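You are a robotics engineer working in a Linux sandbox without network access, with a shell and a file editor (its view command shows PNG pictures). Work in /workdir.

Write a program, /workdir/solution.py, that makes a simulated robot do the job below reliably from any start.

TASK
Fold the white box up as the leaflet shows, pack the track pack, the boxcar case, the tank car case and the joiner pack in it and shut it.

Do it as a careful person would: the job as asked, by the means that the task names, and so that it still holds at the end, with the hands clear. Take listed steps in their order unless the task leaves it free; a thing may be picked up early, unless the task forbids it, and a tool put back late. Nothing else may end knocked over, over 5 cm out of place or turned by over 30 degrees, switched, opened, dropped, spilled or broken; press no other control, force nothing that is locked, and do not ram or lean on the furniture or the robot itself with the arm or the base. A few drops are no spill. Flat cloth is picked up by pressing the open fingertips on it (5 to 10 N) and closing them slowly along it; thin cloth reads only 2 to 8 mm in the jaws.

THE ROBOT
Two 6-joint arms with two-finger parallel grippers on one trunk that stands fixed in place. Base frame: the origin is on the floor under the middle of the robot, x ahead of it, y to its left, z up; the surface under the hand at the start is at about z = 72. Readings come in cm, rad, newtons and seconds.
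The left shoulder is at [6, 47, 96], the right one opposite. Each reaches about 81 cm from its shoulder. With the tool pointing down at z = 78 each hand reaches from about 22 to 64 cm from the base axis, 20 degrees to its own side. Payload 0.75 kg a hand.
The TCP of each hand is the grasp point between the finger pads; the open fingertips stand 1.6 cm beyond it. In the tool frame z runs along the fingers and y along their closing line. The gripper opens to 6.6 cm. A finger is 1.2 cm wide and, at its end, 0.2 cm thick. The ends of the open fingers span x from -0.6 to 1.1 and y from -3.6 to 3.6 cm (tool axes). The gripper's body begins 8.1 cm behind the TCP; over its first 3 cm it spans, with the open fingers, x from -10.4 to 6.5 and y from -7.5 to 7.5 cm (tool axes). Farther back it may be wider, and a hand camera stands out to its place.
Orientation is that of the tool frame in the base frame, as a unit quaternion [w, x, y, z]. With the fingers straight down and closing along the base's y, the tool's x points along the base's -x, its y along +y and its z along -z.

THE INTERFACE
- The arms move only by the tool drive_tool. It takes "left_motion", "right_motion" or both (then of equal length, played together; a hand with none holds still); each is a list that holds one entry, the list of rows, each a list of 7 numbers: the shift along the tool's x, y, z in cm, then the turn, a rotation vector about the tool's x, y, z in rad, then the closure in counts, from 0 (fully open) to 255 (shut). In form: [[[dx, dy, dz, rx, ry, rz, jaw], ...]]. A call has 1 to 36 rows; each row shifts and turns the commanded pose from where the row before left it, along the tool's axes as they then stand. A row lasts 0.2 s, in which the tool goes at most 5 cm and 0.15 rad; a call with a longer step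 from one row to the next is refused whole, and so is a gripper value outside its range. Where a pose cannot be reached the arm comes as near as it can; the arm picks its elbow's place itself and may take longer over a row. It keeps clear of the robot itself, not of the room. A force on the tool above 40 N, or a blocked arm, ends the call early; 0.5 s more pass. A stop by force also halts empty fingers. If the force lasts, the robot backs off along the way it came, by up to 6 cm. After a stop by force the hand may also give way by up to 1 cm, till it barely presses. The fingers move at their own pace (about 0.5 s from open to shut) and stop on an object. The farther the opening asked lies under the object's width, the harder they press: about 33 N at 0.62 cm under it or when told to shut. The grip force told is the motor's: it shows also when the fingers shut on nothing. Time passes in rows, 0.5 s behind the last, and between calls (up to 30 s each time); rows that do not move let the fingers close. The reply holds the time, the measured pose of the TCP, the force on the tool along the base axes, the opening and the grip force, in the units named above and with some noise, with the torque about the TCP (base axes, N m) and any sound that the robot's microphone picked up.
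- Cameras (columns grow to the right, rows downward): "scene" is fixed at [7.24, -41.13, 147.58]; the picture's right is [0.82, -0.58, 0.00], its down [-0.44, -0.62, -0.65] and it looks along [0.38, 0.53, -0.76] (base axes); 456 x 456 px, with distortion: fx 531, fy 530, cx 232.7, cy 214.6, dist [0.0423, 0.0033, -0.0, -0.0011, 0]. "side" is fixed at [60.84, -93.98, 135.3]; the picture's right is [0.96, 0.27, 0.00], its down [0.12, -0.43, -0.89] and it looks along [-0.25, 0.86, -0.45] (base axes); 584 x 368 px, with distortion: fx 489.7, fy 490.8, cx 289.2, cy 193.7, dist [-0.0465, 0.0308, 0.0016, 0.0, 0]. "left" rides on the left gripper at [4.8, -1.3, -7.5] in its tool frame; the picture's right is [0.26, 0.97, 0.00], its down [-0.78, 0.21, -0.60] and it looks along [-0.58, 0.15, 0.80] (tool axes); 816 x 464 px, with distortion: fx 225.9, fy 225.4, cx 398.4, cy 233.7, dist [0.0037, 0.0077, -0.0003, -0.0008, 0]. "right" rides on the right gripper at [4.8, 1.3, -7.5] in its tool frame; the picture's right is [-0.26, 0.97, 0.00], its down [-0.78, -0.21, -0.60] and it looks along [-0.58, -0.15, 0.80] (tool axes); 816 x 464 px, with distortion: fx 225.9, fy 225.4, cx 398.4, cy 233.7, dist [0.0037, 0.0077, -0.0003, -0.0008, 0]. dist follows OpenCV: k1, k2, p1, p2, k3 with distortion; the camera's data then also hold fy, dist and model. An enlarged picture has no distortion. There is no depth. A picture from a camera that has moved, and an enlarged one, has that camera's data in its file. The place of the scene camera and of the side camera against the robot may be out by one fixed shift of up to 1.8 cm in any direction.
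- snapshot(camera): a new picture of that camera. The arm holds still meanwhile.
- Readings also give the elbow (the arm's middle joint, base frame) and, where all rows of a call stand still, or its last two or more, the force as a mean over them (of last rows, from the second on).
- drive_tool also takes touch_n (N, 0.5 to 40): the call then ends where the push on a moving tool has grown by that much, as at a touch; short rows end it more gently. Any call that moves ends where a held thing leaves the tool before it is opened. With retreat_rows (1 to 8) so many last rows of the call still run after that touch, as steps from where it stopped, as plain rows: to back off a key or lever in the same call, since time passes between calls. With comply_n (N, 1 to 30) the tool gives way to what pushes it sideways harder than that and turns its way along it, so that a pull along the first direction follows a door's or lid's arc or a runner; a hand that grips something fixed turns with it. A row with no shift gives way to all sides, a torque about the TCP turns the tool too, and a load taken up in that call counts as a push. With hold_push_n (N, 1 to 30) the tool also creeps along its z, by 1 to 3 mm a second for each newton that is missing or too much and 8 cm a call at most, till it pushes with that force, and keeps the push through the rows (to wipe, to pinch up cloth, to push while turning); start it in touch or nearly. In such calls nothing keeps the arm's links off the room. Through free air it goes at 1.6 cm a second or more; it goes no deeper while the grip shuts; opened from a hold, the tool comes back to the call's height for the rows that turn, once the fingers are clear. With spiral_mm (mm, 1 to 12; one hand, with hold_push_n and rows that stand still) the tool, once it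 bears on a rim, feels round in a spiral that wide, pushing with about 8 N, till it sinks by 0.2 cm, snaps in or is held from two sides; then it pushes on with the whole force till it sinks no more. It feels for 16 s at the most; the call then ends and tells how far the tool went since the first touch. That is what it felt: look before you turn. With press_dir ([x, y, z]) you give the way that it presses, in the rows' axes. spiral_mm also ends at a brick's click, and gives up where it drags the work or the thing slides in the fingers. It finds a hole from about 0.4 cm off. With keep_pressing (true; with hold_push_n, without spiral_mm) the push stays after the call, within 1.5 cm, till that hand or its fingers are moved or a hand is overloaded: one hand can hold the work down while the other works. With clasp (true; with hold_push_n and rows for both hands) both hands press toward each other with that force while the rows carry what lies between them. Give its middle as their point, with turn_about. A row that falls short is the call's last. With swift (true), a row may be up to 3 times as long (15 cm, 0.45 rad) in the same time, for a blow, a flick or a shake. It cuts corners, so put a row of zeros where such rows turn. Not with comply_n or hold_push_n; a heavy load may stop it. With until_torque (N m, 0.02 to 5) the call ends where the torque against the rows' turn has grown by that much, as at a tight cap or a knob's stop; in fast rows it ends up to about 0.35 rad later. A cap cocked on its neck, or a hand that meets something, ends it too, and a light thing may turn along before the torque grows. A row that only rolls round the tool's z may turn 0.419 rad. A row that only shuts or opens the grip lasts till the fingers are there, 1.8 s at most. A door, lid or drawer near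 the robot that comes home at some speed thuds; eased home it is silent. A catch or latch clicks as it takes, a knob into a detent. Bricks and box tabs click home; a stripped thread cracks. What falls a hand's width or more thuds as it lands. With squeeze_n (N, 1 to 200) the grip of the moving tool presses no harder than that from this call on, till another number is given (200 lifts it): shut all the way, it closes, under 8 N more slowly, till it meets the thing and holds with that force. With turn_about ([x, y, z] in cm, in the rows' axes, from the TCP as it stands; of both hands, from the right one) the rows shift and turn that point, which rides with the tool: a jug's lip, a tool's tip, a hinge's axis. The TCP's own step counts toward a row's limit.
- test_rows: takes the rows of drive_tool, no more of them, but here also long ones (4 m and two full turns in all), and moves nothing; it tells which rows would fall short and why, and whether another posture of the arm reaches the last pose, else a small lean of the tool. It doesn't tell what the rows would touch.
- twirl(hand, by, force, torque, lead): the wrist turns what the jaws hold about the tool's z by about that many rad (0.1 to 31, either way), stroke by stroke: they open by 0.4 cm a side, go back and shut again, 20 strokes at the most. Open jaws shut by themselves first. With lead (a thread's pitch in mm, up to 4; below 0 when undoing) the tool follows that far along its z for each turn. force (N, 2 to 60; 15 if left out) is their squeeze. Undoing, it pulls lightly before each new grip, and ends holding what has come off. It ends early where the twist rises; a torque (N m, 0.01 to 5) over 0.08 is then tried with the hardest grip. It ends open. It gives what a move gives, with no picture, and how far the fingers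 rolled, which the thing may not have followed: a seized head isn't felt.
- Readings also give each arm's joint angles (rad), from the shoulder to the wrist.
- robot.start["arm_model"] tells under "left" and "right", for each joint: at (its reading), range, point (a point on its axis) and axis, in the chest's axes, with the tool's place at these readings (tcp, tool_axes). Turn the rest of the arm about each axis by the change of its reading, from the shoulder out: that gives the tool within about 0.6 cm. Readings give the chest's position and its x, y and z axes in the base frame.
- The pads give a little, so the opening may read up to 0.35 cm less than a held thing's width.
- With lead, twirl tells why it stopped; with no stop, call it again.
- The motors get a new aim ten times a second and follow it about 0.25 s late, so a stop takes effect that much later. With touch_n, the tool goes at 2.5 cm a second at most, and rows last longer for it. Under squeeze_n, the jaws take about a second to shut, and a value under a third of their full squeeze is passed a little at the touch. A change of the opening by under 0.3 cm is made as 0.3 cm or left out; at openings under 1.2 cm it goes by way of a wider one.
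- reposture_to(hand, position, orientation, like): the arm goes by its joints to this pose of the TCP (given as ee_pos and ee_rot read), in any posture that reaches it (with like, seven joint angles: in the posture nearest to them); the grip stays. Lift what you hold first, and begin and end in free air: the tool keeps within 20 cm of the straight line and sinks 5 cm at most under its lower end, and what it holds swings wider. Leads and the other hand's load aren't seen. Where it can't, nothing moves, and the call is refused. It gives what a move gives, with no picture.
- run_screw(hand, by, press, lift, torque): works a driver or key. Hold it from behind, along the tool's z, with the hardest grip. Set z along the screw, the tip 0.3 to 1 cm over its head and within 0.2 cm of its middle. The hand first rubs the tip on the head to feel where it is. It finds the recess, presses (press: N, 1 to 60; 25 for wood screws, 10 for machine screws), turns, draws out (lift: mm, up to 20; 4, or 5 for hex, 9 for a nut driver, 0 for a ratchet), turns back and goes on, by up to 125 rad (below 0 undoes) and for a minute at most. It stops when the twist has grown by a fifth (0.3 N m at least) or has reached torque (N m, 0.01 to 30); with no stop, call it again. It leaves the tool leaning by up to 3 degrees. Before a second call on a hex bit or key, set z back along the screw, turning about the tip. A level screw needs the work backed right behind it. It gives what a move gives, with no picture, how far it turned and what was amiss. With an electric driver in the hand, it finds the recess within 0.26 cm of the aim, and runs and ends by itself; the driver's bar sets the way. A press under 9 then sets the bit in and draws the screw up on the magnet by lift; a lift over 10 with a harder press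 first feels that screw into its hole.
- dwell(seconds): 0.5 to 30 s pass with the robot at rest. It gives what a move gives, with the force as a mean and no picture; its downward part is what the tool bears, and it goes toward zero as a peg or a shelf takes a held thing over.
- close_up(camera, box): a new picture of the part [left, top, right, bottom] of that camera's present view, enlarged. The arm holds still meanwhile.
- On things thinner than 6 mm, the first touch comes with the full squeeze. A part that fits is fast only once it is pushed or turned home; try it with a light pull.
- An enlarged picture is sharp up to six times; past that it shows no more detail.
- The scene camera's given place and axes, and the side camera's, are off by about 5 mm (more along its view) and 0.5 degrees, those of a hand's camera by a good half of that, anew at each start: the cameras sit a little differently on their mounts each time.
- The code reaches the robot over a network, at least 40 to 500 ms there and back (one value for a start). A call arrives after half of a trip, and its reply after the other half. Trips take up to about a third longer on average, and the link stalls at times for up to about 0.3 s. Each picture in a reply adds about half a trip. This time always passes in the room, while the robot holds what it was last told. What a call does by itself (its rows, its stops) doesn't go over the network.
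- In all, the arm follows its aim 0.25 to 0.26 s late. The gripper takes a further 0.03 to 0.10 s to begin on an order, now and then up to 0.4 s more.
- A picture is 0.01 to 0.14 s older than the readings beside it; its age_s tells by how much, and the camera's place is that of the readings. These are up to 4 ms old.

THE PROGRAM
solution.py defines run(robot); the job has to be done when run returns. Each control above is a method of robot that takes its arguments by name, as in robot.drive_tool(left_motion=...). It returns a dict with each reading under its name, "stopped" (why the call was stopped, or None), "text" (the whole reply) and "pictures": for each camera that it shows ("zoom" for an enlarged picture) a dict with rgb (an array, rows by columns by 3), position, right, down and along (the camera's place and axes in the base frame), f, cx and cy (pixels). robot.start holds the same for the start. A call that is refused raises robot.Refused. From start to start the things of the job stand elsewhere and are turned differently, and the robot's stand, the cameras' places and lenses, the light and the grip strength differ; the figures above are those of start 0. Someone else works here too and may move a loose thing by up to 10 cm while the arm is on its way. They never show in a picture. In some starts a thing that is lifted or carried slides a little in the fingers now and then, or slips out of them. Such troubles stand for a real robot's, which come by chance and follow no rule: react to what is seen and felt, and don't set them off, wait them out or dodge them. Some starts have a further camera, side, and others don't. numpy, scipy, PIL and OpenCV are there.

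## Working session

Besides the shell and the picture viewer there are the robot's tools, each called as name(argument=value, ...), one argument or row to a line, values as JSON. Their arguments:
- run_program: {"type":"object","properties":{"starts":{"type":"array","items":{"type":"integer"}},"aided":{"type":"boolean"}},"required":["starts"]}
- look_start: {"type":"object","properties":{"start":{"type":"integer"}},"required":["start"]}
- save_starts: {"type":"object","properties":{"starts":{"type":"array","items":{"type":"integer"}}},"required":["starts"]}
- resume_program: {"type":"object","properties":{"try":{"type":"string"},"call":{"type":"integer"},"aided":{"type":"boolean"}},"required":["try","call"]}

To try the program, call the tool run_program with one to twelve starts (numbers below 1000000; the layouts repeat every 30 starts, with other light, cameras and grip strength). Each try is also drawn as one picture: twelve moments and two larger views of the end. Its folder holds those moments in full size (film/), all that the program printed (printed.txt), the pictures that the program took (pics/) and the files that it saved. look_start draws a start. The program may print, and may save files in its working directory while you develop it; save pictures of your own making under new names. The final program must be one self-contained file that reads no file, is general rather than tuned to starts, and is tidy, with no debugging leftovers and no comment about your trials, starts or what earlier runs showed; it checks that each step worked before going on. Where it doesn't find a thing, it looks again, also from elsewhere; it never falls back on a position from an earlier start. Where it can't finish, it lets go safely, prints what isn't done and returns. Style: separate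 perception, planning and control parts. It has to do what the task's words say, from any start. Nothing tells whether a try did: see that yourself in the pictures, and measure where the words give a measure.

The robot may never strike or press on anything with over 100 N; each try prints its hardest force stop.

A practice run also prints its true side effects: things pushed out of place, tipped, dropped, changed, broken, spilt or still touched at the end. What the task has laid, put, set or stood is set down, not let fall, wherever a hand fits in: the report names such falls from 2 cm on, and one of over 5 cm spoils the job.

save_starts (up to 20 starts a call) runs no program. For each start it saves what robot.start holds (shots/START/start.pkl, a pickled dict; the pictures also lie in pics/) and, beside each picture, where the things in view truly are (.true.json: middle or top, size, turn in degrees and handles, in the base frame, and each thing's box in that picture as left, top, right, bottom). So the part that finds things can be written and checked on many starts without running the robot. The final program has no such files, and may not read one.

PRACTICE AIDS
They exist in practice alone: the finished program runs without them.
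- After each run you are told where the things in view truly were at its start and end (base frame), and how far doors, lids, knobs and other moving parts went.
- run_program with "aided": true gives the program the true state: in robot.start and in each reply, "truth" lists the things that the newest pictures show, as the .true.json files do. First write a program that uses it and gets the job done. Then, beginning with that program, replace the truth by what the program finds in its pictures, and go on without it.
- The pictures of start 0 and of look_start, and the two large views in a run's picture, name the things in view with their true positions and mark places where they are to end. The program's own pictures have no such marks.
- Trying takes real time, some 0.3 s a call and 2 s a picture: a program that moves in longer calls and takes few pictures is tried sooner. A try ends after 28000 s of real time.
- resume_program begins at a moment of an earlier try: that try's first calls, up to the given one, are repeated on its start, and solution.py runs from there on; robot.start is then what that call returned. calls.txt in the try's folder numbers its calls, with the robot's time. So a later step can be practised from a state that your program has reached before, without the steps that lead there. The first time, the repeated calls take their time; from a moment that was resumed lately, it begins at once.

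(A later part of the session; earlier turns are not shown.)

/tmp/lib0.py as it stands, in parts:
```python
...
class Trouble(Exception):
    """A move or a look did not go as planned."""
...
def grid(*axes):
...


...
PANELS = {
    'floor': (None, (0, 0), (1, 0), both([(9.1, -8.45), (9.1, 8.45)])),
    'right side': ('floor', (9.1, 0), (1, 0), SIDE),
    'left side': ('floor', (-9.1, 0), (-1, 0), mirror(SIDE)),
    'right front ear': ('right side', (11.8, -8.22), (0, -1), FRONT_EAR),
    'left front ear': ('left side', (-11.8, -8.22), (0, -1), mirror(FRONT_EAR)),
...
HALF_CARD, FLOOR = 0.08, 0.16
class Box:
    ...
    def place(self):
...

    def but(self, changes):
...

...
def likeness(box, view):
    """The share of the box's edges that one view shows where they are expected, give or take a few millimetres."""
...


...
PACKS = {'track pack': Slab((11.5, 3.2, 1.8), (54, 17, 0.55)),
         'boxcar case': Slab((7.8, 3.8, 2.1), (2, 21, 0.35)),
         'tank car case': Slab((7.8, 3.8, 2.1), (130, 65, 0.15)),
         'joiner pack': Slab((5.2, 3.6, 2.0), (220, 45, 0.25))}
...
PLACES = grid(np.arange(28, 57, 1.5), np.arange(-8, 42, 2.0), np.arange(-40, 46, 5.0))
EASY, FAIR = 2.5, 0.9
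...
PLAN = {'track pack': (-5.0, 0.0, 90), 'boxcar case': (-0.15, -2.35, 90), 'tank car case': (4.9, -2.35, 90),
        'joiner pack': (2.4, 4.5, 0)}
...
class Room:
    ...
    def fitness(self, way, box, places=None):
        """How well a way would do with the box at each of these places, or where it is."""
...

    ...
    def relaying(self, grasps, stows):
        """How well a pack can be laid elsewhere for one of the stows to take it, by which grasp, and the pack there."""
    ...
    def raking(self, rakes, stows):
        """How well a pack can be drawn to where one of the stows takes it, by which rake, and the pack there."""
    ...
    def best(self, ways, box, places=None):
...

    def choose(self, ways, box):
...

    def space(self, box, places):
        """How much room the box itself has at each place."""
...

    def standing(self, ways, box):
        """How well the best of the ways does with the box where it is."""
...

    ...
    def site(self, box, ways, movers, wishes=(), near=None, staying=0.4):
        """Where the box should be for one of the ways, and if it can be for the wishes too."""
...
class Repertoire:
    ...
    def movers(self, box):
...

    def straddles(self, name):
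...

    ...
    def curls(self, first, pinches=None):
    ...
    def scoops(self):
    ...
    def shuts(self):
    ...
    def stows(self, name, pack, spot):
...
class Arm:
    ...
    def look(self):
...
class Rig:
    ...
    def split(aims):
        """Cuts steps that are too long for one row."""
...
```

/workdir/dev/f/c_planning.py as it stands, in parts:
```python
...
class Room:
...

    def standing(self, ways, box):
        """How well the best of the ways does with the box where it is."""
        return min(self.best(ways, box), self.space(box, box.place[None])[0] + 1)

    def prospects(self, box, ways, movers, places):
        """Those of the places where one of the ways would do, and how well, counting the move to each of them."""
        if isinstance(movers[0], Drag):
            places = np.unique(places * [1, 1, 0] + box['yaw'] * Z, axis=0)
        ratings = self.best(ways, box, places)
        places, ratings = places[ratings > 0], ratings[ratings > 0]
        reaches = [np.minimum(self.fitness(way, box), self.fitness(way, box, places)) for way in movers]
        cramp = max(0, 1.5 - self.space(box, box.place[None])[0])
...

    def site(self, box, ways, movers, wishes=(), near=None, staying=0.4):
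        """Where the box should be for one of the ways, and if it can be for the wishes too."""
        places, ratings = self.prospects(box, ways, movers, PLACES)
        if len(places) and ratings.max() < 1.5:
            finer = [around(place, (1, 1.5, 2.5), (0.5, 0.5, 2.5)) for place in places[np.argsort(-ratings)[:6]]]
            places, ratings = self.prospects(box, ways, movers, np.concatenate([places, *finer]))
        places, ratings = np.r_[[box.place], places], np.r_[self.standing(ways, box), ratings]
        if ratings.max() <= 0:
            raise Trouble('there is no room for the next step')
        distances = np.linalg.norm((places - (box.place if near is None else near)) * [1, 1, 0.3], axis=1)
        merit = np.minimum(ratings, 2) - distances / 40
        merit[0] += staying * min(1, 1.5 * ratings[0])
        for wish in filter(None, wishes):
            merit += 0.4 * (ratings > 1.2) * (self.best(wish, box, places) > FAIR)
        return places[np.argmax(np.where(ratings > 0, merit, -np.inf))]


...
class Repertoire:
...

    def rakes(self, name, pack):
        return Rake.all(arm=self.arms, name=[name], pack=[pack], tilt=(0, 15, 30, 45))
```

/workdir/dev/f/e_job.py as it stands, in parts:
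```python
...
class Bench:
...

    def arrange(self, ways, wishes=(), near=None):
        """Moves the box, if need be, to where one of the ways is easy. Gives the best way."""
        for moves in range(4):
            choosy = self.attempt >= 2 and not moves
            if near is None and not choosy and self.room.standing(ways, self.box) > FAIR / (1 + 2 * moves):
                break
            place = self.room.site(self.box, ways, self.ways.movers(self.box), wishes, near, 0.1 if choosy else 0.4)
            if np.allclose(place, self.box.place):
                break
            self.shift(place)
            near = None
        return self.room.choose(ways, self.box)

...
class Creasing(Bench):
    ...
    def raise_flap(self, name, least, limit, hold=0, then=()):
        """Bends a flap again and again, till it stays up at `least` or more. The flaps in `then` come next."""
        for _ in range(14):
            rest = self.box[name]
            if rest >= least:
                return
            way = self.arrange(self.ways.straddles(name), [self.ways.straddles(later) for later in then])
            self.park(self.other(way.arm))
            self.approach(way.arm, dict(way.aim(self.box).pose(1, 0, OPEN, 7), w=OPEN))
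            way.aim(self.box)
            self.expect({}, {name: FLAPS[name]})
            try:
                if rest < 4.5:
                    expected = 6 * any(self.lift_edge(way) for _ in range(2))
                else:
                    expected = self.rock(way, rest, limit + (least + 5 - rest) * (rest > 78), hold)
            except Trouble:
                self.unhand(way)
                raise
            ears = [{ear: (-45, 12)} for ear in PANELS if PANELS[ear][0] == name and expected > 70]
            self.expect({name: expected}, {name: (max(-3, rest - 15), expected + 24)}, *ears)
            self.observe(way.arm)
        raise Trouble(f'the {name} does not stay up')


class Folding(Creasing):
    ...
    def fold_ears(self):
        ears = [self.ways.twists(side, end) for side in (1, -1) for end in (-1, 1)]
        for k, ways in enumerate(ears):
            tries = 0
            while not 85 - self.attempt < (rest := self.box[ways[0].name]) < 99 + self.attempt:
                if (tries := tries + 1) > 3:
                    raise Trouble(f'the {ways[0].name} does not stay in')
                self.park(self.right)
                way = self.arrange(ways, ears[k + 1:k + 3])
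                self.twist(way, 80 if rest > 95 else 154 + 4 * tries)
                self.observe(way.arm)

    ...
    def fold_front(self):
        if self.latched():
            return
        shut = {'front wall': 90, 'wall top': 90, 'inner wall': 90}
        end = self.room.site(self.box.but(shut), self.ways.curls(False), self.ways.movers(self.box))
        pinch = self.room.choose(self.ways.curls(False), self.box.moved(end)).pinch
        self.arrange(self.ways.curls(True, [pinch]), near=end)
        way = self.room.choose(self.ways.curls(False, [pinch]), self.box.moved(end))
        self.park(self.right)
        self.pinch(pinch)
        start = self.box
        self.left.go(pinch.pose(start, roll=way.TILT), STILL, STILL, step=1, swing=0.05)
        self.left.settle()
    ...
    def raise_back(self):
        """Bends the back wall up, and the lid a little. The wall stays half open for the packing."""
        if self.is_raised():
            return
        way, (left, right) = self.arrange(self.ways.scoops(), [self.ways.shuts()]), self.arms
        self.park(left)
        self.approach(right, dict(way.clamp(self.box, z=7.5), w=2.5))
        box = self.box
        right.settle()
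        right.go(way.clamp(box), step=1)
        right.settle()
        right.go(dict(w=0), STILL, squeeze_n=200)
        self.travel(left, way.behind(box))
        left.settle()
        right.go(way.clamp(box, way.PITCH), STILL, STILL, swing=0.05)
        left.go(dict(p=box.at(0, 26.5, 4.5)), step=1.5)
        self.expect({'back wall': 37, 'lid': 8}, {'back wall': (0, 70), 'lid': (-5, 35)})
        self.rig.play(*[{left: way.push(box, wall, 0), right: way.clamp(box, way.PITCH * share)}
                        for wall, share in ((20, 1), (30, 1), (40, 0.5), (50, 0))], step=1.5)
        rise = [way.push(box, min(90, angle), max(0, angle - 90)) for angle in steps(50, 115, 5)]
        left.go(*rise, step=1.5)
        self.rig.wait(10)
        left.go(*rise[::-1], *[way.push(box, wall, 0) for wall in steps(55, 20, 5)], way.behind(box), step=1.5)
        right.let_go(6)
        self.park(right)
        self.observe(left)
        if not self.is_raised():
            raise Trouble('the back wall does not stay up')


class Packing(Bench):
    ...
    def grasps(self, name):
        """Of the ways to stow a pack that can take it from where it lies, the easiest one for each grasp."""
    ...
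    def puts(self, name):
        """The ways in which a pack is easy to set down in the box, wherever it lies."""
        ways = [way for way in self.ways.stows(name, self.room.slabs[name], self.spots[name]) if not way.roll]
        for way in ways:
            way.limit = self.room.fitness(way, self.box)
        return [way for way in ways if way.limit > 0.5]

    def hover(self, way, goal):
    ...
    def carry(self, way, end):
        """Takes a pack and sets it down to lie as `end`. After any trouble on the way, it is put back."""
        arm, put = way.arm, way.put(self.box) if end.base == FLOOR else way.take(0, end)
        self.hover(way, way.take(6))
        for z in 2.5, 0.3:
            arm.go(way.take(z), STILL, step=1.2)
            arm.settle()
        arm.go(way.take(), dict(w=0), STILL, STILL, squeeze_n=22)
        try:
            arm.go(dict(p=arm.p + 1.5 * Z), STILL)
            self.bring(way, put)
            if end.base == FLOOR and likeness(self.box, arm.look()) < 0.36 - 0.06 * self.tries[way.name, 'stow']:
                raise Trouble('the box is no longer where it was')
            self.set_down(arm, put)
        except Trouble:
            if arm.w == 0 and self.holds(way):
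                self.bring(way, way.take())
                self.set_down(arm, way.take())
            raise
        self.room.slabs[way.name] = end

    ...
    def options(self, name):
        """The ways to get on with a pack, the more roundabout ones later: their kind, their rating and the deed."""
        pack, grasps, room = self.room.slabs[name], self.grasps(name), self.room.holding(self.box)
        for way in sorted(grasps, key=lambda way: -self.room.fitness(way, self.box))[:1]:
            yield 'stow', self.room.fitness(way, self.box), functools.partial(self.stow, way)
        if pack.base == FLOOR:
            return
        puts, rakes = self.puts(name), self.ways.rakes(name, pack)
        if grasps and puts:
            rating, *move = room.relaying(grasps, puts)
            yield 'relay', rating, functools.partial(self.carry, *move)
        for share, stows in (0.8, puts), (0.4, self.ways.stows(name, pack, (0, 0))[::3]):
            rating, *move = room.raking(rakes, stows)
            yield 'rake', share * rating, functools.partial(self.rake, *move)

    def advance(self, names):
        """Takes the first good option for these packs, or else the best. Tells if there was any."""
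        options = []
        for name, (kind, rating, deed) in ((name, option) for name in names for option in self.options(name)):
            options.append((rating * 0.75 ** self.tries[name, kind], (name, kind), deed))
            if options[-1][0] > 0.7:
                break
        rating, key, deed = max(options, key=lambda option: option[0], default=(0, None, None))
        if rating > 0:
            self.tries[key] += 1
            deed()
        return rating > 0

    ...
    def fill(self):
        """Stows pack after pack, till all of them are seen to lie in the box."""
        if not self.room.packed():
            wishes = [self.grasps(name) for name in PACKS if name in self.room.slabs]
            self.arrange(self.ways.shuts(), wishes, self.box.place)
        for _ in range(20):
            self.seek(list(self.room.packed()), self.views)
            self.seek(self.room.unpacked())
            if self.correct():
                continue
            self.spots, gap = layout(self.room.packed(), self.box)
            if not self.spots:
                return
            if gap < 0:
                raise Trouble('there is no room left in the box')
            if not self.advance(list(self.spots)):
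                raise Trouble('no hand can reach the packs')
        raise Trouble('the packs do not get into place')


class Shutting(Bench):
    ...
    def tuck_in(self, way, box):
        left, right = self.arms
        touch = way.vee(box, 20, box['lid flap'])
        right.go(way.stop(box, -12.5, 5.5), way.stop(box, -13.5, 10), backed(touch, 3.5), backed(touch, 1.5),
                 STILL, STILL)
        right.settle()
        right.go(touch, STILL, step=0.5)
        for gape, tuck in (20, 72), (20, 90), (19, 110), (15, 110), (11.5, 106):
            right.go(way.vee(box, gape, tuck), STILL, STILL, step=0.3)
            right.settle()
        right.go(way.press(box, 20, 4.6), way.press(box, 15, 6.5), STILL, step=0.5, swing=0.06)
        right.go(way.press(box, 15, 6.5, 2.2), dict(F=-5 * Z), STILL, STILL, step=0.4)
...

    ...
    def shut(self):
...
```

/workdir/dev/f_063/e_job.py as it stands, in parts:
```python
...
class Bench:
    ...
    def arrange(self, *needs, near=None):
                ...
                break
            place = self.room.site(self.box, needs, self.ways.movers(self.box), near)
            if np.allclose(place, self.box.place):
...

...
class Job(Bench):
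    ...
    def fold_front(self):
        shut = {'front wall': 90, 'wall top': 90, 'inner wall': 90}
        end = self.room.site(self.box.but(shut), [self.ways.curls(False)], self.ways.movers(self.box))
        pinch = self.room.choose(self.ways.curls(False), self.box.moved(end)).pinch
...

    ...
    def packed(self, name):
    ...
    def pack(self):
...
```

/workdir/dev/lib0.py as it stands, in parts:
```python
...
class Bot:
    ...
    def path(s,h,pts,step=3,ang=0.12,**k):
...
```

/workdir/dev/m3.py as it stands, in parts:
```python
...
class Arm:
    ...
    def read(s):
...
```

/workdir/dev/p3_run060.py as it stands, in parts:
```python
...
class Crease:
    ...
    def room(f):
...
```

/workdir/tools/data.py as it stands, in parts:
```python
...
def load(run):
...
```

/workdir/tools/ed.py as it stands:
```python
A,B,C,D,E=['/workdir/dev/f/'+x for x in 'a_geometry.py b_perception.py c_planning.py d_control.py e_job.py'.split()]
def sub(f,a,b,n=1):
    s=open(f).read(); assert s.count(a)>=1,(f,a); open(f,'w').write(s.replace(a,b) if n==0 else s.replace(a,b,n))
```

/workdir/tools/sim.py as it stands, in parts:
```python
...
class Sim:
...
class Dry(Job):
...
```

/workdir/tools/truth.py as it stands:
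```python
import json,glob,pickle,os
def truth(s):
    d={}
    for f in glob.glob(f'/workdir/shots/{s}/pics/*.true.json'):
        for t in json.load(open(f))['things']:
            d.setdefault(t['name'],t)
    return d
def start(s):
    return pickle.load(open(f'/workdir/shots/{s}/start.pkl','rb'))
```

```bash
cd /workdir && sed -n 225,410p dev/f/b_perception.py
```

```text
    def convincing(self):
        return self.agreeing.sum() > 25 and self.agreeing.mean() > 0.55


def descend(errors, start, prior, spread, scale, rounds=3):
    """Robust least squares: makes the errors (pixels) small, with the values held to `prior` by their `spread`."""
    x = np.array(start, float)
    e = errors(x)
    J = np.stack([(errors(x + d) - e) * 1000 for d in np.diag(spread) / 1000], 1)
    away = begin = (x - prior) / spread
    for _ in range(2 * rounds):
        weights = 0.3 / (1 + ((e + J @ (away - begin)) / scale) ** 2)
        away = np.linalg.solve(J.T * weights @ J + np.eye(len(x)), J.T * weights @ (J @ begin - e))
    return prior + away * spread


def flat_outline():
    return BORDER_POINT[RIM][::2], BORDER_OUT[RIM][::2]


def placed(points, places):
    """Points of the box's frame at each of many places."""
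    c, s = cosd(places[:, 2:]), sind(places[:, 2:])
    return np.stack([places[:, :1] + c * points[:, 0] - s * points[:, 1], places[:, 1:2] + s * points[:, 0] + c * points[:, 1],
                     points[:, 2] + 0 * c], -1).astype(np.float32)


def contrast(view, image, inner, outer, places, height=0.0):
    """For each place, by how much the image is higher at the inner points than at the outer ones (1 each at most).

    Round the top of a thing with a height, an outer point is taken at its foot wherever its side shows.
    """
    camera, image, scores = [part.astype(np.float32) for part in view.camera()], np.where(view.free, image, np.nan), []
    for some in np.array_split(places, len(places) // 1000 + 1):
        inside, outside = placed(inner, some), placed(outer, some)
        if height:
            outside[..., 2] -= height * (((outside - inside) * (camera[0] - outside)).sum(-1) > 0)
        a, b = (view.pick(image, view.project(points, camera)) for points in (inside, outside))
        scores.append(np.nansum(np.clip(a - b, -1, 1), 1))
    return np.concatenate(scores)


def around(place, span, size):
    return place + grid(*(np.arange(-a, a + b / 2, b) for a, b in zip(span, size)))


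def align(box, view):
    """The edges that match once the view has been shifted and turned to fit the box."""
    for reach in (12, 9, 6, 4, 3, 3):
        edges = Edges(box, view).match(reach)
        view.shake = descend(lambda x: edges.errors(box, view.camera(x)), view.shake, np.zeros(6),
                             np.r_[1, 1, 1, 0.06, 0.06, 0.06], reach / 4)
    edges = Edges(box, view).match(3)
    view.shake = np.zeros(6)
    return edges


def find_blank(views):
    """The flat blank's rough place, and its edges as matched in each view."""
    axes = np.arange(22, 64, 1.5), np.arange(-10, 52, 1.5), np.arange(-60, 61, 4.0)
    places, (points, out) = grid(*axes), flat_outline()
    scores = [contrast(view, view.broad / 0.3, points - out, points + out, places) for view in views]
    cubes = [score.reshape([len(axis) for axis in axes]) for score in scores]
    best = places[sum(ndimage.maximum_filter(cube, (7, 7, 5)) + ndimage.maximum_filter(cube, 3) for cube in cubes).argmax()]
    near = (np.abs(places - best) <= [7.5, 7.5, 12]).all(1)
    return Box(*best), [align(Box(*places[near][score[near].argmax()]), view) for view, score in zip(views, scores)]


def relocate(box, views, loose):
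    """The box at the place, anywhere near its last one, where its settled panels stand out best from the table."""
    places, scores = around(box.place, (13.5, 13.5, 45), (1.5, 1.5, 5)), 0
    for view in views:
        edges = Edges(box, view, anywhere=True)
        use = (edges.sign > 0) & ~family(loose)[edges.index]
        points, out = box.local(edges.points(box))[use][::2], (edges.out @ box.R)[use][::2]
        scores = scores + contrast(view, view.broad / 0.3, points - 1.2 * out, points + 1.2 * out, places)
    return box.moved(places[scores.argmax()])


def locate(box, views, loose):
    """The box at the place, close to its last one, that fits the edges of its settled panels best."""
    changes, offsets = around(0, (2.4, 2.4, 7), (0.2, 0.2, 0.7)).astype(np.float32), np.arange(-42, 42.1, 0.5)
    scores = -1.5 * np.linalg.norm(changes * [1, 1, 0.3], axis=1)
    for view in views:
        edges = Edges(box, view)
        use = np.flatnonzero(~family(loose)[edges.index])
        if len(use):
            slopes = [edges.offsets(box.moved(box.place + 0.1 * d), view.camera()) * 10 for d in np.eye(3)]
            merit = ndimage.uniform_filter1d(ndimage.maximum_filter1d((edges.strength(offsets) / 0.15).clip(0, 1), 5), 3)
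            merit = (merit - merit.mean(1, keepdims=True)) * edges.weight[:, None]
            for k in use:
                scores += merit[k].take((changes @ [2 * slope[k] for slope in slopes] + 80.5).astype(int), mode='clip')
    return box.moved(box.place + changes[scores.argmax()])


def refine(box, views, spreads, reaches):
    """Fits the box's place and some creases (a dict of name to leeway) to the edges near where they are expected."""
    keys = [*PLACE, *spreads]
    spread = np.r_[0.5, 0.5, 2, list(spreads.values()), np.tile([0.0015] * 3, len(views))]
    x = prior = np.r_[[box[key] for key in keys], np.zeros(3 * len(views))]

    def errors(x):
        shape, shakes = box.but(dict(zip(keys, x))), x[len(keys):].reshape(-1, 3)
        return np.concatenate([m.errors(shape, m.view.camera(np.r_[0, 0, 0, shake])) for m, shake in zip(matches, shakes)])

    for reach in reaches:
        matches = [Edges(box, view).match(reach) for view in views]
        x = descend(errors, x, prior, spread, reach / 4)
        box = box.but(dict(zip(keys, x)))
    return box


def support(box, views, reach):
    return sum(Edges(box, view).match(reach).support() for view in views)


def scan(box, views, ranges):
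    """The box with these creases at the angles, within their ranges, that the views bear out best."""
    size, reach = (3.0, 2.5) if len(ranges) == 1 else (5.0, 6)
    tries = grid(*(np.arange(low, high + 1, size) for low, high in ranges.values()))
    scores, shapes = np.array([support(box.but(dict(zip(ranges, angles))), views, reach) for angles in tries]), []
    for _ in range(3):
        best = tries[scores.argmax()]
        scores[np.abs(tries - best).max(1) < 1.5 * size] = -np.inf
        shapes.append(refine(box.but(dict(zip(ranges, best))), views, dict.fromkeys(ranges, 6), (reach + 1, 3)))
    return max(shapes, key=lambda shape: support(shape, views, 2))


class Evidence:
    """How far some views bear out a box."""

    def __init__(self, box, views):
        matches = [Edges(box, view).match(2) for view in views]
        self.index, weight, sign, cut, out, self.agreeing = (
            np.concatenate([getattr(edges, key) for edges in matches])
            for key in ('index', 'weight', 'sign', 'cut', 'out', 'agreeing'))
        self.weight = weight * np.where(cut | (sign > 0), 1, 0.3)
        self.direction = np.abs(out @ box.R[:, :2]).argmax(1)

    def tally(self, part):
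        return self.weight[part] @ self.agreeing[part], self.weight[part].sum()

    def of(self, name):
        """How much is found of the borders that move with a crease, and how much of them is expected to show."""
        return self.tally(family([name])[self.index])

    def confirms(self, name):
        found, expected = self.of(name)
        return found > 0.4 * expected + 1.5

    def denies(self, name):
        found, expected = self.of(name)
        return found < 0.35 * expected - 2

    def share(self):
        """The share of the expected edges that are found: along u or along v, whichever is less."""
        return min((found + 1) / (expected + 4) for found, expected in (self.tally(self.direction == k) for k in (0, 1)))


def track(box, views, groups, wide=False):
    """Finds the box again. Each of the groups is a dict of creases that may have moved, with their ranges.

    Any other panel that is not where it was is looked for as well.
    """
    loose = [name for ranges in groups for name in ranges]
    if wide:
        box = relocate(box, views, loose)
    box = locate(box, views, loose)
    for ranges in groups + groups[:-1]:
        box = scan(box, views, ranges)
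    leeway = {**{name: 2 for name in FLAPS if abs(box[name]) > 5}, **dict.fromkeys(loose, 6)}
    box = refine(box, views, leeway, (4, 3))
    evidence = Evidence(box, views)
    for name in filter(evidence.denies, FLAPS):
        shape = scan(box, views, {name: FLAPS[name]})
        if Evidence(shape, views).confirms(name) and support(shape, views, 2) > support(box, views, 2) + 6:
            box = shape
    return refine(box, views, leeway, (2,))


def likeness(box, view):
    """The share of the box's edges that one view shows where they are expected, give or take a few millimetres."""
    fit = refine(box, [view], {}, (6, 3))
    return Evidence(fit, [view]).share() * (np.abs((fit.place - box.place) * [1, 1, 0.3]).max() < 0.7)
```

```bash
cd /workdir && sed -n 438,547p dev/f/b_perception.py; python3 - <<'E'
import pickle,numpy as np
np.set_printoptions(precision=0,suppress=True,linewidth=200)
R=pickle.load(open('dev/rooms.pkl','rb'))
for n in range(30):
    r=R[n]; print(n,'box',r['box'],'edge %.0f'%r['edge'],'leaf',r['leaf'],'board',r['board'],'wall %.0f'%r['wall'])
E
```

```text
def top_view(view, image, cells):
    """The image at these points of the room, nan where they are hidden or seen too flatly."""
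    camera = view.camera()
    pixels = view.project(cells, camera)
    seen = view.pick(view.free, pixels) & (np.linalg.norm(cells - camera[0], axis=-1) < 3 * camera[0][2])
    return np.where(seen, view.pick(image, pixels), np.nan)


def consensus(maps):
    """The mean of what several views tell, and near zero where few of them do."""
    return np.nansum(maps, 0) / (np.isfinite(maps).sum(0) + 1)


class Slab:
    """A block that lies flat: its length, width and height, its colour (hue, leeway, strength) and where it rests."""

    def __init__(self, size, colour=None, place=(0, 0, 0), base=0.0, clearness=0.0):
        self.size, self.colour, self.clearness = np.array(size, float), colour, clearness
        self.place, self.base, self.top = np.array(place, float), base, base + size[2]

    def at(self, place, base, clearness=0.0):
        return Slab(self.size, self.colour, place, base, clearness)

    def outside(self, points):
        """How far points lie outside the block, seen from above."""
        return (np.abs(Box(*self.place).local(points)[..., :2]) - self.size[:2] / 2).max(-1)

    def rim(self, grown=0.0):
        """Points round the top's border, moved outward by `grown`, in the block's own frame."""
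        a, b = self.size[:2] / 2
        along, across = (np.linspace(-1, 1, int(4 * n) if n < 6 else 24) * (n - 0.3) for n in (a, b))
        return np.r_[grid(along, [-b - grown, b + grown], [self.top]), grid([-a - grown, a + grown], across, [self.top])]

    def outline(self):
        return placed(self.rim(), self.place[None])[0]

    def tint(self, view):
        """How much each pixel of a view has the block's colour."""
        hue, leeway, strength = self.colour
        red, green, blue = np.moveaxis(np.minimum(view.rgb / view.eye.grey, 245 / view.eye.grey.max()), 2, 0)
        colour = (red - (green + blue) / 2 + 0.866j * (green - blue)) * np.exp(-1j * np.radians(hue))
        gate = np.clip(3 - 3 * np.abs(np.angle(colour, deg=True)) / leeway, 0, 1)
        return (np.clip(1.5 * np.abs(colour) / strength - 0.5, 0, 1) * gate).astype(np.float32)

    def find(self, views, base, near=None):
        """The block where the views show it, resting at height `base`, with how clearly they do (0 to 1)."""
        slab, tints = self.at(self.place, base), [self.tint(view) for view in views]
        if near is None:
            xs, ys = np.arange(12, 80, 0.5), np.arange(-50, 60, 0.5)
            cells = grid(xs, ys, [slab.top]).reshape(len(xs), len(ys), 3)
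            mass = consensus([top_view(view, tint, cells) for view, tint in zip(views, tints)])
            near = cells.reshape(-1, 3)[ndimage.gaussian_filter(mass, self.size[0] / 2).argmax()] * [1, 1, 0]

        def scores(places, band):
            inner, outer = slab.rim(-band), slab.rim(band)
            each = [contrast(view, tint, inner, outer, places, self.size[2]) for view, tint in zip(views, tints)]
            return np.array(each) / len(inner)

        coarse = self.size[0] / 25 + 0.2
        places = around(near, (6 * coarse, 6 * coarse, 90), (coarse, coarse, 7.5))
        places = around(places[scores(places, coarse).sum(0).argmax()], (coarse, coarse, 6), (0.1, 0.1, 1))
        each = scores(places, 0.2)
        total = each.sum(0)
        best = total >= total.max() - 0.01 * abs(total.max())
        return self.at(places[best].mean(0), base, each[:, total.argmax()].max())


PACKS = {'track pack': Slab((11.5, 3.2, 1.8), (54, 17, 0.55)),
         'boxcar case': Slab((7.8, 3.8, 2.1), (2, 21, 0.35)),
         'tank car case': Slab((7.8, 3.8, 2.1), (130, 65, 0.15)),
         'joiner pack': Slab((5.2, 3.6, 2.0), (220, 45, 0.25))}
BOARD = Slab((28.0, 15.0, 0.6), (30, 13, 0.4))


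def find_pack(name, views, rests, near=None):
    """A pack on whichever of `rests` it lies, or else on the table."""
    place = PACKS[name].find(views, 0.3, near).place
    base = max([0] + [rest.top for rest in rests if rest.outside(place * [1, 1, 0]) < 0])
    return PACKS[name].find(views, base, place)


def find_leaflet(views, box):
    """The middle and the yaw of the leaflet's foot, which lies beyond the blank."""
    foot = grid([0], np.linspace(-21, 21, 29), [0])
    place, span, size = np.array([box['x'] + 28, 20, 0]), (18, 34, 24), (1, 2, 3)
    for band in (1.2, 0.8):
        places = around(place, span, size)
        scores = sum(contrast(view, view.broad / 0.25, foot + band * (0.3 * X + Z), foot - band * X, places) for view in views)
        place, span, size = places[scores.argmax()], size, (0.25, 0.5, 0.5)
    return place


def find_table(views, box):
    """The x of the table's near edge and the y of the wall at its left end."""
    xs, ys = np.arange(8, 60, 0.25), np.arange(-20, 100, 0.5)
    cells = grid(xs, ys, [0]).reshape(len(xs), len(ys), 3)
    card = ndimage.binary_dilation(View.pick(PANEL_MAP, box.local(cells)[..., :2] * 20 + 800) < 255, iterations=6)
    light, warmth = (np.where(card, np.nan, [top_view(view, getattr(view, name), cells) for view in views])
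                     for name in ('light', 'warmth'))
    step = np.abs(light[:, 3:] - light[:, :-3]) + 2 * np.abs(warmth[:, 3:] - warmth[:, :-3])
    across = consensus(np.minimum(step, 0.1))[:, ys < 60].mean(1)
    across -= ndimage.median_filter(across, 17)
    edge = xs[np.argmax(across * (xs[:-3] < box['x']))] + 0.4
    groove = np.minimum(light[..., 8:], light[..., :-8]) - light[..., 4:-4]
    along = consensus(np.clip(groove, -0.1, 0.1))[xs > edge].mean(0)
    return edge, ys[4:-4][np.argmax(along * (ys[4:-4] > box['y'] + 25))]


0 box [41. 17. -7.] edge 22 leaf [63.  8.  8.] board [ 44. -14.  -6.] wall 74
1 box [42. 11. 13.] edge 13 leaf [63. 16. -3.] board [ 36. -21.  26.] wall 68
2 box [40. 28. 29.] edge 14 leaf [ 64.  35. -12.] board [ 43.  -8. -14.] wall 82
3 box [ 47.  25. -11.] edge 28 leaf [67. 18. -5.] board [44. -4. -9.] wall 84
4 box [47. 21. 16.] edge 24 leaf [68. 20. -3.] board [ 43. -12.   5.] wall 79
5 box [ 34.  22. -21.] edge 15 leaf [60. 29.  2.] board [ 41.  -8. 204.] wall 79
6 box [33. 27. 33.] edge 19 leaf [57. 31. 12.] board [ 44.  -9. 220.] wall -18
7 box [ 42.  21. -16.] edge 23 leaf [63.  8.  4.] board [ 43. -17. 173.] wall 74
8 box [ 41.   7. -11.] edge 22 leaf [60. 25.  1.] board [ 49. -18. 160.] wall 74
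9 box [39. 22. -8.] edge 25 leaf [63. 24. -5.] board [ 42. -11.  -4.] wall 80
10 box [36. 10.  1.] edge 22 leaf [60. 23.  6.] board [ 49. -22.  -4.] wall 70
11 box [37. 35. 32.] edge 21 leaf [58. 40.  2.] board [ 40.  -3. 205.] wall 87
12 box [44. 22. -7.] edge 23 leaf [90.  1. -0.] board [ 49. -14.  88.] wall 80
13 box [49. 29. -4.] edge 31 leaf [75. 28. -1.] board [ 52.  -9. 158.] wall 76
14 box [ 31.  35. -16.] edge 16 leaf [55. 39.  4.] board [ 45.  -3. 163.] wall 90
15 box [36. 13. 12.] edge 21 leaf [63.  8. -2.] board [ 39. -18.  -3.] wall 76
16 box [47. 30. -1.] edge 13 leaf [75. 16.  8.] board [52. -6.  2.] wall 82
17 box [48. 28.  4.] edge 25 leaf [ 94. -12.  -1.] board [53. -8. 97.] wall 76
18 box [39. 25.  4.] edge 22 leaf [63. 34.  0.] board [37. -8. 31.] wall 88
19 box [32. 18. 13.] edge 16 leaf [64. 18.  2.] board [ 43. -11. 211.] wall 74
20 box [51. 24.  6.] edge 26 leaf [70. 30.  2.] board [ 53.  -8. 160.] wall 80
21 box [ 45.  23. -23.] edge 14 leaf [68. 17.  1.] board [ 49.  -7. 206.] wall 81
22 box [49. 26. 20.] edge 18 leaf [77. 26. -2.] board [ 52.  -8. -16.] wall -18
23 box [48. 18. -8.] edge 9 leaf [71. 28. -3.] board [ 51. -15.  -3.] wall 71
24 box [42.  7. 14.] edge 26 leaf [65. 10. -2.] board [ 54. -26. 187.] wall 64
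25 box [37. 17. 18.] edge 17 leaf [61. 16. -4.] board [ 43. -13. 176.] wall -18
26 box [41. 16. 17.] edge 12 leaf [67. 14. -4.] board [ 55. -23. 195.] wall 70
27 box [43. 18. 13.] edge 22 leaf [66. 24.  2.] board [ 42. -12.  -5.] wall 78
28 box [42. 15. 12.] edge 27 leaf [70. 14.  2.] board [ 47. -20.  10.] wall 67
29 box [43. 32.  0.] edge 23 leaf [69. 30.  0.] board [ 42.  -7. 137.] wall 83
```

```bash
cd /workdir && cat > tools/lay3.py <<'E'
"""feasibility of one place for shutting and all four puts"""
import sys; sys.argv,args=sys.argv[:1],sys.argv[1:]
src=open('/workdir/tools/sim.py').read().split("if __name__==")[0]; exec(compile(src,'sim','exec'))
np.set_printoptions(precision=1,suppress=True,linewidth=200)
P=grid(np.arange(27,50,1.0),np.arange(0,30,1.0),np.arange(-30,36,5.0))
for n in map(int,args):
    m=Sim(n); j=Dry(m); room=m.room
    box=m.box.but({**{k:90 for k in PANELS if 'side' in k or 'ear' in k or k in('front wall','wall top','inner wall')},'right lid wing':99,'left lid wing':99,'lid flap':50,'back wall':37,'lid':8})
    sp=room.space(box,P); Q=P[sp>0]; sp=sp[sp>0]; sh=room.best(j.ways.shuts(),box,Q); Q,sp,sh=Q[sh>0],sp[sh>0],sh[sh>0]
    sc=room.best(j.ways.scoops(),box,Q)
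    put={}
    for arm in j.arms:
        put[arm.name]=np.array([room.best([w for w in j.ways.stows(k,room.slabs[k],PLAN[k][:2]) if not w.roll and not w.half and w.arm is arm],box,Q) for k in PACKS])
    out=[]
    for lab,r in ('shut',np.minimum(sp,sh)),('+any',np.min([sp,sh,np.maximum(put['left'],put['right']).min(0)],0)),('+right',np.min([sp,sh,put['right'].min(0)],0)),('+scoop',np.min([sp,sh,sc,put['right'].min(0)],0)):
        out.append('%s %.1f %s'%(lab,r.max(),Q[r.argmax()].astype(int)))
    print(n,*out,flush=True)
E
OMP_NUM_THREADS=1 python3 -u tools/lay3.py 14 22 29 16 17 3 11 5 > /tmp/a.txt 2>&1 &
OMP_NUM_THREADS=1 python3 -u tools/lay3.py 21 2 6 13 18 20 9 12 > /tmp/b.txt 2>&1; wait; cat /tmp/a.txt /tmp/b.txt
```

```text
14 shut 0.9 [30 18 -5] +any 0.8 [31 17  5] +right -10.0 [27 18 -5] +scoop -10.0 [27 18 -5]
22 shut 0.9 [ 42  12 -15] +any 0.9 [ 42  12 -15] +right -10.0 [40 11  0] +scoop -10.0 [40 11  0]
29 shut 0.6 [37 18 15] +any 0.6 [37 18 15] +right -10.0 [33 17  0] +scoop -10.0 [33 17  0]
16 shut 1.9 [40 12 10] +any 1.9 [40 12 10] +right -10.0 [38 10  0] +scoop -10.0 [38 10  0]
17 shut 1.1 [38 13 15] +any 1.1 [38 13 15] +right -10.0 [ 37  12 -15] +scoop -10.0 [ 37  12 -15]
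3 shut 1.4 [33 16 10] +any 1.4 [33 16 10] +right -10.0 [ 32  14 -10] +scoop -10.0 [ 32  14 -10]
11 shut 1.8 [29 15  0] +any 1.5 [33 16 10] +right -0.8 [29 12  5] +scoop -0.8 [29 12  5]
5 shut 2.5 [32 11  5] +any 2.1 [33 11  5] +right 0.8 [31  9  5] +scoop 0.8 [31  9  5]
21 shut 2.5 [34  9  5] +any 2.1 [34  9  5] +right 1.1 [33  8 -5] +scoop 1.1 [33  8 -5]
2 shut 2.3 [30 14  0] +any 1.9 [34 13 -5] +right 0.1 [ 31  12 -10] +scoop 0.0 [ 33  11 -10]
6 shut 2.5 [32 11  5] +any 2.1 [33 11  0] +right 1.0 [32  9 -5] +scoop 1.0 [32  9 -5]
13 shut 1.8 [38 13 10] +any 1.8 [38 13 10] +right -10.0 [35 10 15] +scoop -10.0 [35 10 15]
18 shut 2.3 [30 14  0] +any 1.7 [34 15 10] +right 0.2 [31 11  0] +scoop 0.2 [31 11  0]
20 shut 1.9 [32 14 -5] +any 1.8 [35 14 10] +right 0.8 [31  9  0] +scoop 0.8 [31  9  0]
9 shut 2.5 [32 11  5] +any 2.1 [33  9  0] +right 1.3 [32  8 -5] +scoop 1.3 [32  8 -5]
12 shut 2.4 [34 11  5] +any 2.1 [34 11  5] +right 0.9 [ 33   9 -10] +scoop 0.9 [ 33   9 -10]
```

```bash
cd /workdir && cat > tools/lay3.py <<'E'
"""feasibility of one place for shutting and all four puts"""
import sys; sys.argv,args=sys.argv[:1],sys.argv[1:]
src=open('/workdir/tools/sim.py').read().split("if __name__==")[0]; exec(compile(src,'sim','exec'))
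np.set_printoptions(precision=1,suppress=True,linewidth=200)
P=grid(np.arange(27,50,1.0),np.arange(0,30,0.5),np.arange(-30,36,5.0))
for n in map(int,args):
    m=Sim(n); j=Dry(m); room=m.room; bare=copy.copy(room); bare.slabs={'board':room.slabs['board']}
    box=m.box.but({**{k:90 for k in PANELS if 'side' in k or 'ear' in k or k in('front wall','wall top','inner wall')},'right lid wing':99,'left lid wing':99,'lid flap':50,'back wall':37,'lid':8})
    sp=room.space(box,P); Q=P[sp>0]; sp=sp[sp>0]; sh=bare.best(j.ways.shuts(),box,Q); Q,sp,sh=Q[sh>0],sp[sh>0],sh[sh>0]
    sh2=room.best(j.ways.shuts(),box,Q); sc=room.best(j.ways.scoops(),box,Q); s0=bare.best(j.ways.shuts()[:1],box,Q)
    put=np.array([room.best([w for w in j.ways.stows(k,room.slabs[k],PLAN[k][:2]) if not w.roll and not w.half],box,Q) for k in PACKS]).min(0)
    out=[]
    for lab,r in ('all',np.min([sp,sh2,put,sc],0)),('bare',np.min([sp,sh,put],0)),('bare+scoop',np.min([sp,sh,put,sc],0)),('tilt0',np.min([sp,s0,put],0)):
        out.append('%s %.1f %s'%(lab,r.max(),Q[r.argmax()]))
    print(n,*out,flush=True)
E
OMP_NUM_THREADS=1 python3 -u tools/lay3.py 14 22 29 16 17 3  > /tmp/a.txt 2>&1 &
OMP_NUM_THREADS=1 python3 -u tools/lay3.py 11 2 13 18 20 7 > /tmp/b.txt 2>&1; wait; cat /tmp/a.txt /tmp/b.txt
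```

```text
14 all 0.8 [31. 17.  5.] bare 0.8 [32.  17.5 -5. ] bare+scoop 0.8 [31. 17.  5.] tilt0 -0.6 [27.  16.5  0. ]
22 all 0.9 [42. 13. 15.] bare 1.0 [ 41.   12.5 -15. ] bare+scoop 0.9 [42. 13. 15.] tilt0 -10.0 [40. 11.  0.]
29 all 0.3 [38.  17.5 10. ] bare 0.6 [37. 18. 15.] bare+scoop 0.3 [38.  17.5 10. ] tilt0 -10.0 [33.  16.5  5. ]
16 all 1.9 [40. 12. 10.] bare 1.9 [40. 12. 10.] bare+scoop 1.9 [40. 12. 10.] tilt0 0.5 [39. 10.  0.]
17 all 1.3 [38.  13.5 10. ] bare 1.4 [38.  13.5 15. ] bare+scoop 1.3 [38.  13.5 10. ] tilt0 0.0 [ 37.  12. -15.]
3 all 1.1 [34.  15.5 10. ] bare 1.4 [33. 16. 10.] bare+scoop 1.1 [34.  15.5 10. ] tilt0 0.6 [ 33.   14.5 -10. ]
11 all 1.2 [34.  15.5 10. ] bare 1.6 [33.  15.5 10. ] bare+scoop 1.2 [34.  15.5 10. ] tilt0 0.9 [31. 14.  5.]
2 all 2.0 [33.  13.5 -5. ] bare 2.0 [33.  13.5 -5. ] bare+scoop 2.0 [33.  13.5 -5. ] tilt0 2.0 [33.  13.5 -5. ]
13 all 2.0 [37.  13.5 10. ] bare 2.0 [37.  13.5 10. ] bare+scoop 2.0 [37.  13.5 10. ] tilt0 0.7 [36. 12.  0.]
18 all 1.8 [32.  13.5  5. ] bare 1.8 [32.  13.5  5. ] bare+scoop 1.8 [32.  13.5  5. ] tilt0 1.8 [32.  13.5  5. ]
20 all 1.8 [35.  14.5 10. ] bare 1.8 [35.  14.5 10. ] bare+scoop 1.8 [35.  14.5 10. ] tilt0 1.5 [32. 14.  0.]
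7 all 2.1 [33.  7.  0.] bare 2.2 [33.   3.5  0. ] bare+scoop 2.1 [33.  7.  0.] tilt0 2.2 [33.   3.5  0. ]
```

```bash
cd /workdir && cat > /tmp/e1.py <<'E'
import sys; sys.path.insert(0,'/workdir/tools')
from ed import *
sub(C,'''    def standing(self, ways, box):
        """How well the best of the ways does with the box where it is."""
        return min(self.best(ways, box), self.space(box, box.place[None])[0] + 1)

    def prospects(self, box, ways, movers, places):
        """Those of the places where one of the ways would do, and how well, counting the move to each of them."""
        if isinstance(movers[0], Drag):
            places = np.unique(places * [1, 1, 0] + box['yaw'] * Z, axis=0)
        ratings = self.best(ways, box, places)
        places, ratings = places[ratings > 0], ratings[ratings > 0]
''','''    def standing(self, needs, box):
        """How well the needs (each a list of ways to choose from) are met with the box where it is."""
        return min(self.space(box, box.place[None])[0] + 1, *(self.best(ways, box) for ways in needs))

    def prospects(self, box, needs, movers, places):
        """Those of the places that meet the needs, and how well, counting the move to each of them."""
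        if isinstance(movers[0], Drag):
            places = np.unique(places * [1, 1, 0] + box['yaw'] * Z, axis=0)
        ratings = self.space(box, places) + 1
        for ways in needs:
            ratings = np.minimum(ratings, self.best(ways, box, places))
            places, ratings = places[ratings > 0], ratings[ratings > 0]
            if not len(places):
                return places, ratings
''')
sub(C,'''    def site(self, box, ways, movers, wishes=(), near=None, staying=0.4):
        """Where the box should be for one of the ways, and if it can be for the wishes too."""
        places, ratings = self.prospects(box, ways, movers, PLACES)
''','''    def site(self, box, needs, movers, wishes=(), near=None, staying=0.4):
        """Where the box should be to meet the needs, and if it can the wishes too."""
        places, ratings = self.prospects(box, needs, movers, PLACES)
''')
sub(C,"self.prospects(box, ways, movers, np.conc","self.prospects(box, needs, movers, np.conc")
sub(C,"np.r_[self.standing(ways, box), ratings]","np.r_[self.standing(needs, box), ratings]")
sub(C,'''    def rakes(self, name, pack):''','''    def puts(self, name, pack, spot):
        return [way for way in self.stows(name, pack, spot) if not way.roll]

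    def loading(self):
        """What is needed of the place where the box is packed and then shut."""
        return [self.shuts(), *(self.puts(name, pack, PLAN[name][:2])[::2] for name, pack in PACKS.items())]

    def rakes(self, name, pack):''')
sub(E,'''    def arrange(self, ways, wishes=(), near=None):
        """Moves the box, if need be, to where one of the ways is easy. Gives the best way."""''','''    def arrange(self, *needs, wishes=(), near=None):
        """Moves the box, if need be, to where each list of ways has an easy one. Gives the best of the first list."""''')
sub(E,"self.room.standing(ways, self.box) > FAIR","self.room.standing(needs, self.box) > FAIR")
sub(E,"self.room.site(self.box, ways, self.ways.movers","self.room.site(self.box, needs, self.ways.movers")
sub(E,"return self.room.choose(ways, self.box)","return self.room.choose(needs[0], self.box)")
sub(E,"self.arrange(self.ways.straddles(name), [self","self.arrange(self.ways.straddles(name), wishes=[self")
sub(E,"self.arrange(ways, ears[k + 1:k + 3])","self.arrange(ways, wishes=ears[k + 1:k + 3])")
sub(E,"self.room.site(self.box.but(shut), self.ways.curls(False),","self.room.site(self.box.but(shut), [self.ways.curls(False)],")
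sub(E,'''        way, (left, right) = self.arrange(self.ways.scoops(), [self.ways.shuts()]), self.arms
''','''        left, right = self.arms
        way = self.arrange(self.ways.scoops(), *(self.ways.loading() if self.attempt % 2 == 0 else ()),
                           wishes=self.grasping(), near=None if self.attempt else self.box.place)
''')
sub(E,'''        ways = [way for way in self.ways.stows(name, self.room.slabs[name], self.spots[name]) if not way.roll]
        for way in ways:
            way.limit = self.room.fitness(way, self.box)
        return [way for way in ways if way.limit > 0.5]
''','''        ways = self.ways.puts(name, self.room.slabs[name], self.spots[name])
        for way in ways:
            way.limit = self.room.fitness(way, self.box)
        return [way for way in ways if way.limit > 0]
''')
sub(E,'''            if end.base == FLOOR and likeness(self.box, arm.look()) < 0.36 - 0.06 * self.tries[way.name, 'stow']:
                raise Trouble('the box is no longer where it was')
''','')
sub(E,'''        if pack.base == FLOOR:
            return
        puts, rakes = self.puts(name), self.ways.rakes(name, pack)
        if grasps and puts:
            rating, *move = room.relaying(grasps, puts)
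            yield 'relay', rating, functools.partial(self.carry, *move)
        for share, stows in (0.8, puts), (0.4, self.ways.stows(name, pack, (0, 0))[::3]):
            rating, *move = room.raking(rakes, stows)
            yield 'rake', share * rating, functools.partial(self.rake, *move)
''','''        if pack.base == FLOOR or not (puts := self.puts(name)):
            return
        if grasps:
            rating, *move = room.relaying(grasps, puts)
            yield 'relay', 0.55 * rating, functools.partial(self.carry, *move)
        for share, stows in (0.45, puts), (0.2 * (not grasps), self.ways.puts(name, pack, (0, 0))):
            rating, *move = room.raking(self.ways.rakes(name, pack), stows)
            yield 'rake', share * rating, functools.partial(self.rake, *move)
''')
sub(E,"if options[-1][0] > 0.7:","if options[-1][0] > 0.65:")
sub(E,'''        if not self.room.packed():
            wishes = [self.grasps(name) for name in PACKS if name in self.room.slabs]
            self.arrange(self.ways.shuts(), wishes, self.box.place)
''','''        if not self.room.packed():
            self.arrange(*self.ways.loading(), wishes=self.grasping())
''')
E
python3 /tmp/e1.py; grep -n "class Packing" -A18 dev/f/e_job.py
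```

```text
456:class Packing(Bench):
457-    """Lays the packs side by side into the open box."""
458-
459-    def __init__(self, robot):
460-        super().__init__(robot)
461-        self.tries, self.spots = collections.Counter(), {name: spot[:2] for name, spot in PLAN.items()}
462-
463-    def grasps(self, name):
464-        """Of the ways to stow a pack that can take it from where it lies, the easiest one for each grasp."""
465-        ways, room = self.ways.stows(name, self.room.slabs[name], self.spots[name]), self.room.holding(self.box)
466-        for way in ways:
467-            way.limit = room.access(way)[0]
468-            if way.pack.base == FLOOR:
469-                way.limit = min(way.limit, 3 * room.finger_room(way, self.box))
470-        ways.sort(key=lambda way: way.limit)
471-        return list({(way.arm, way.lean, way.flip): way for way in ways if way.limit > 0.3}.values())
472-
473-    def puts(self, name):
474-        """The ways in which a pack is easy to set down in the box, wherever it lies."""
```

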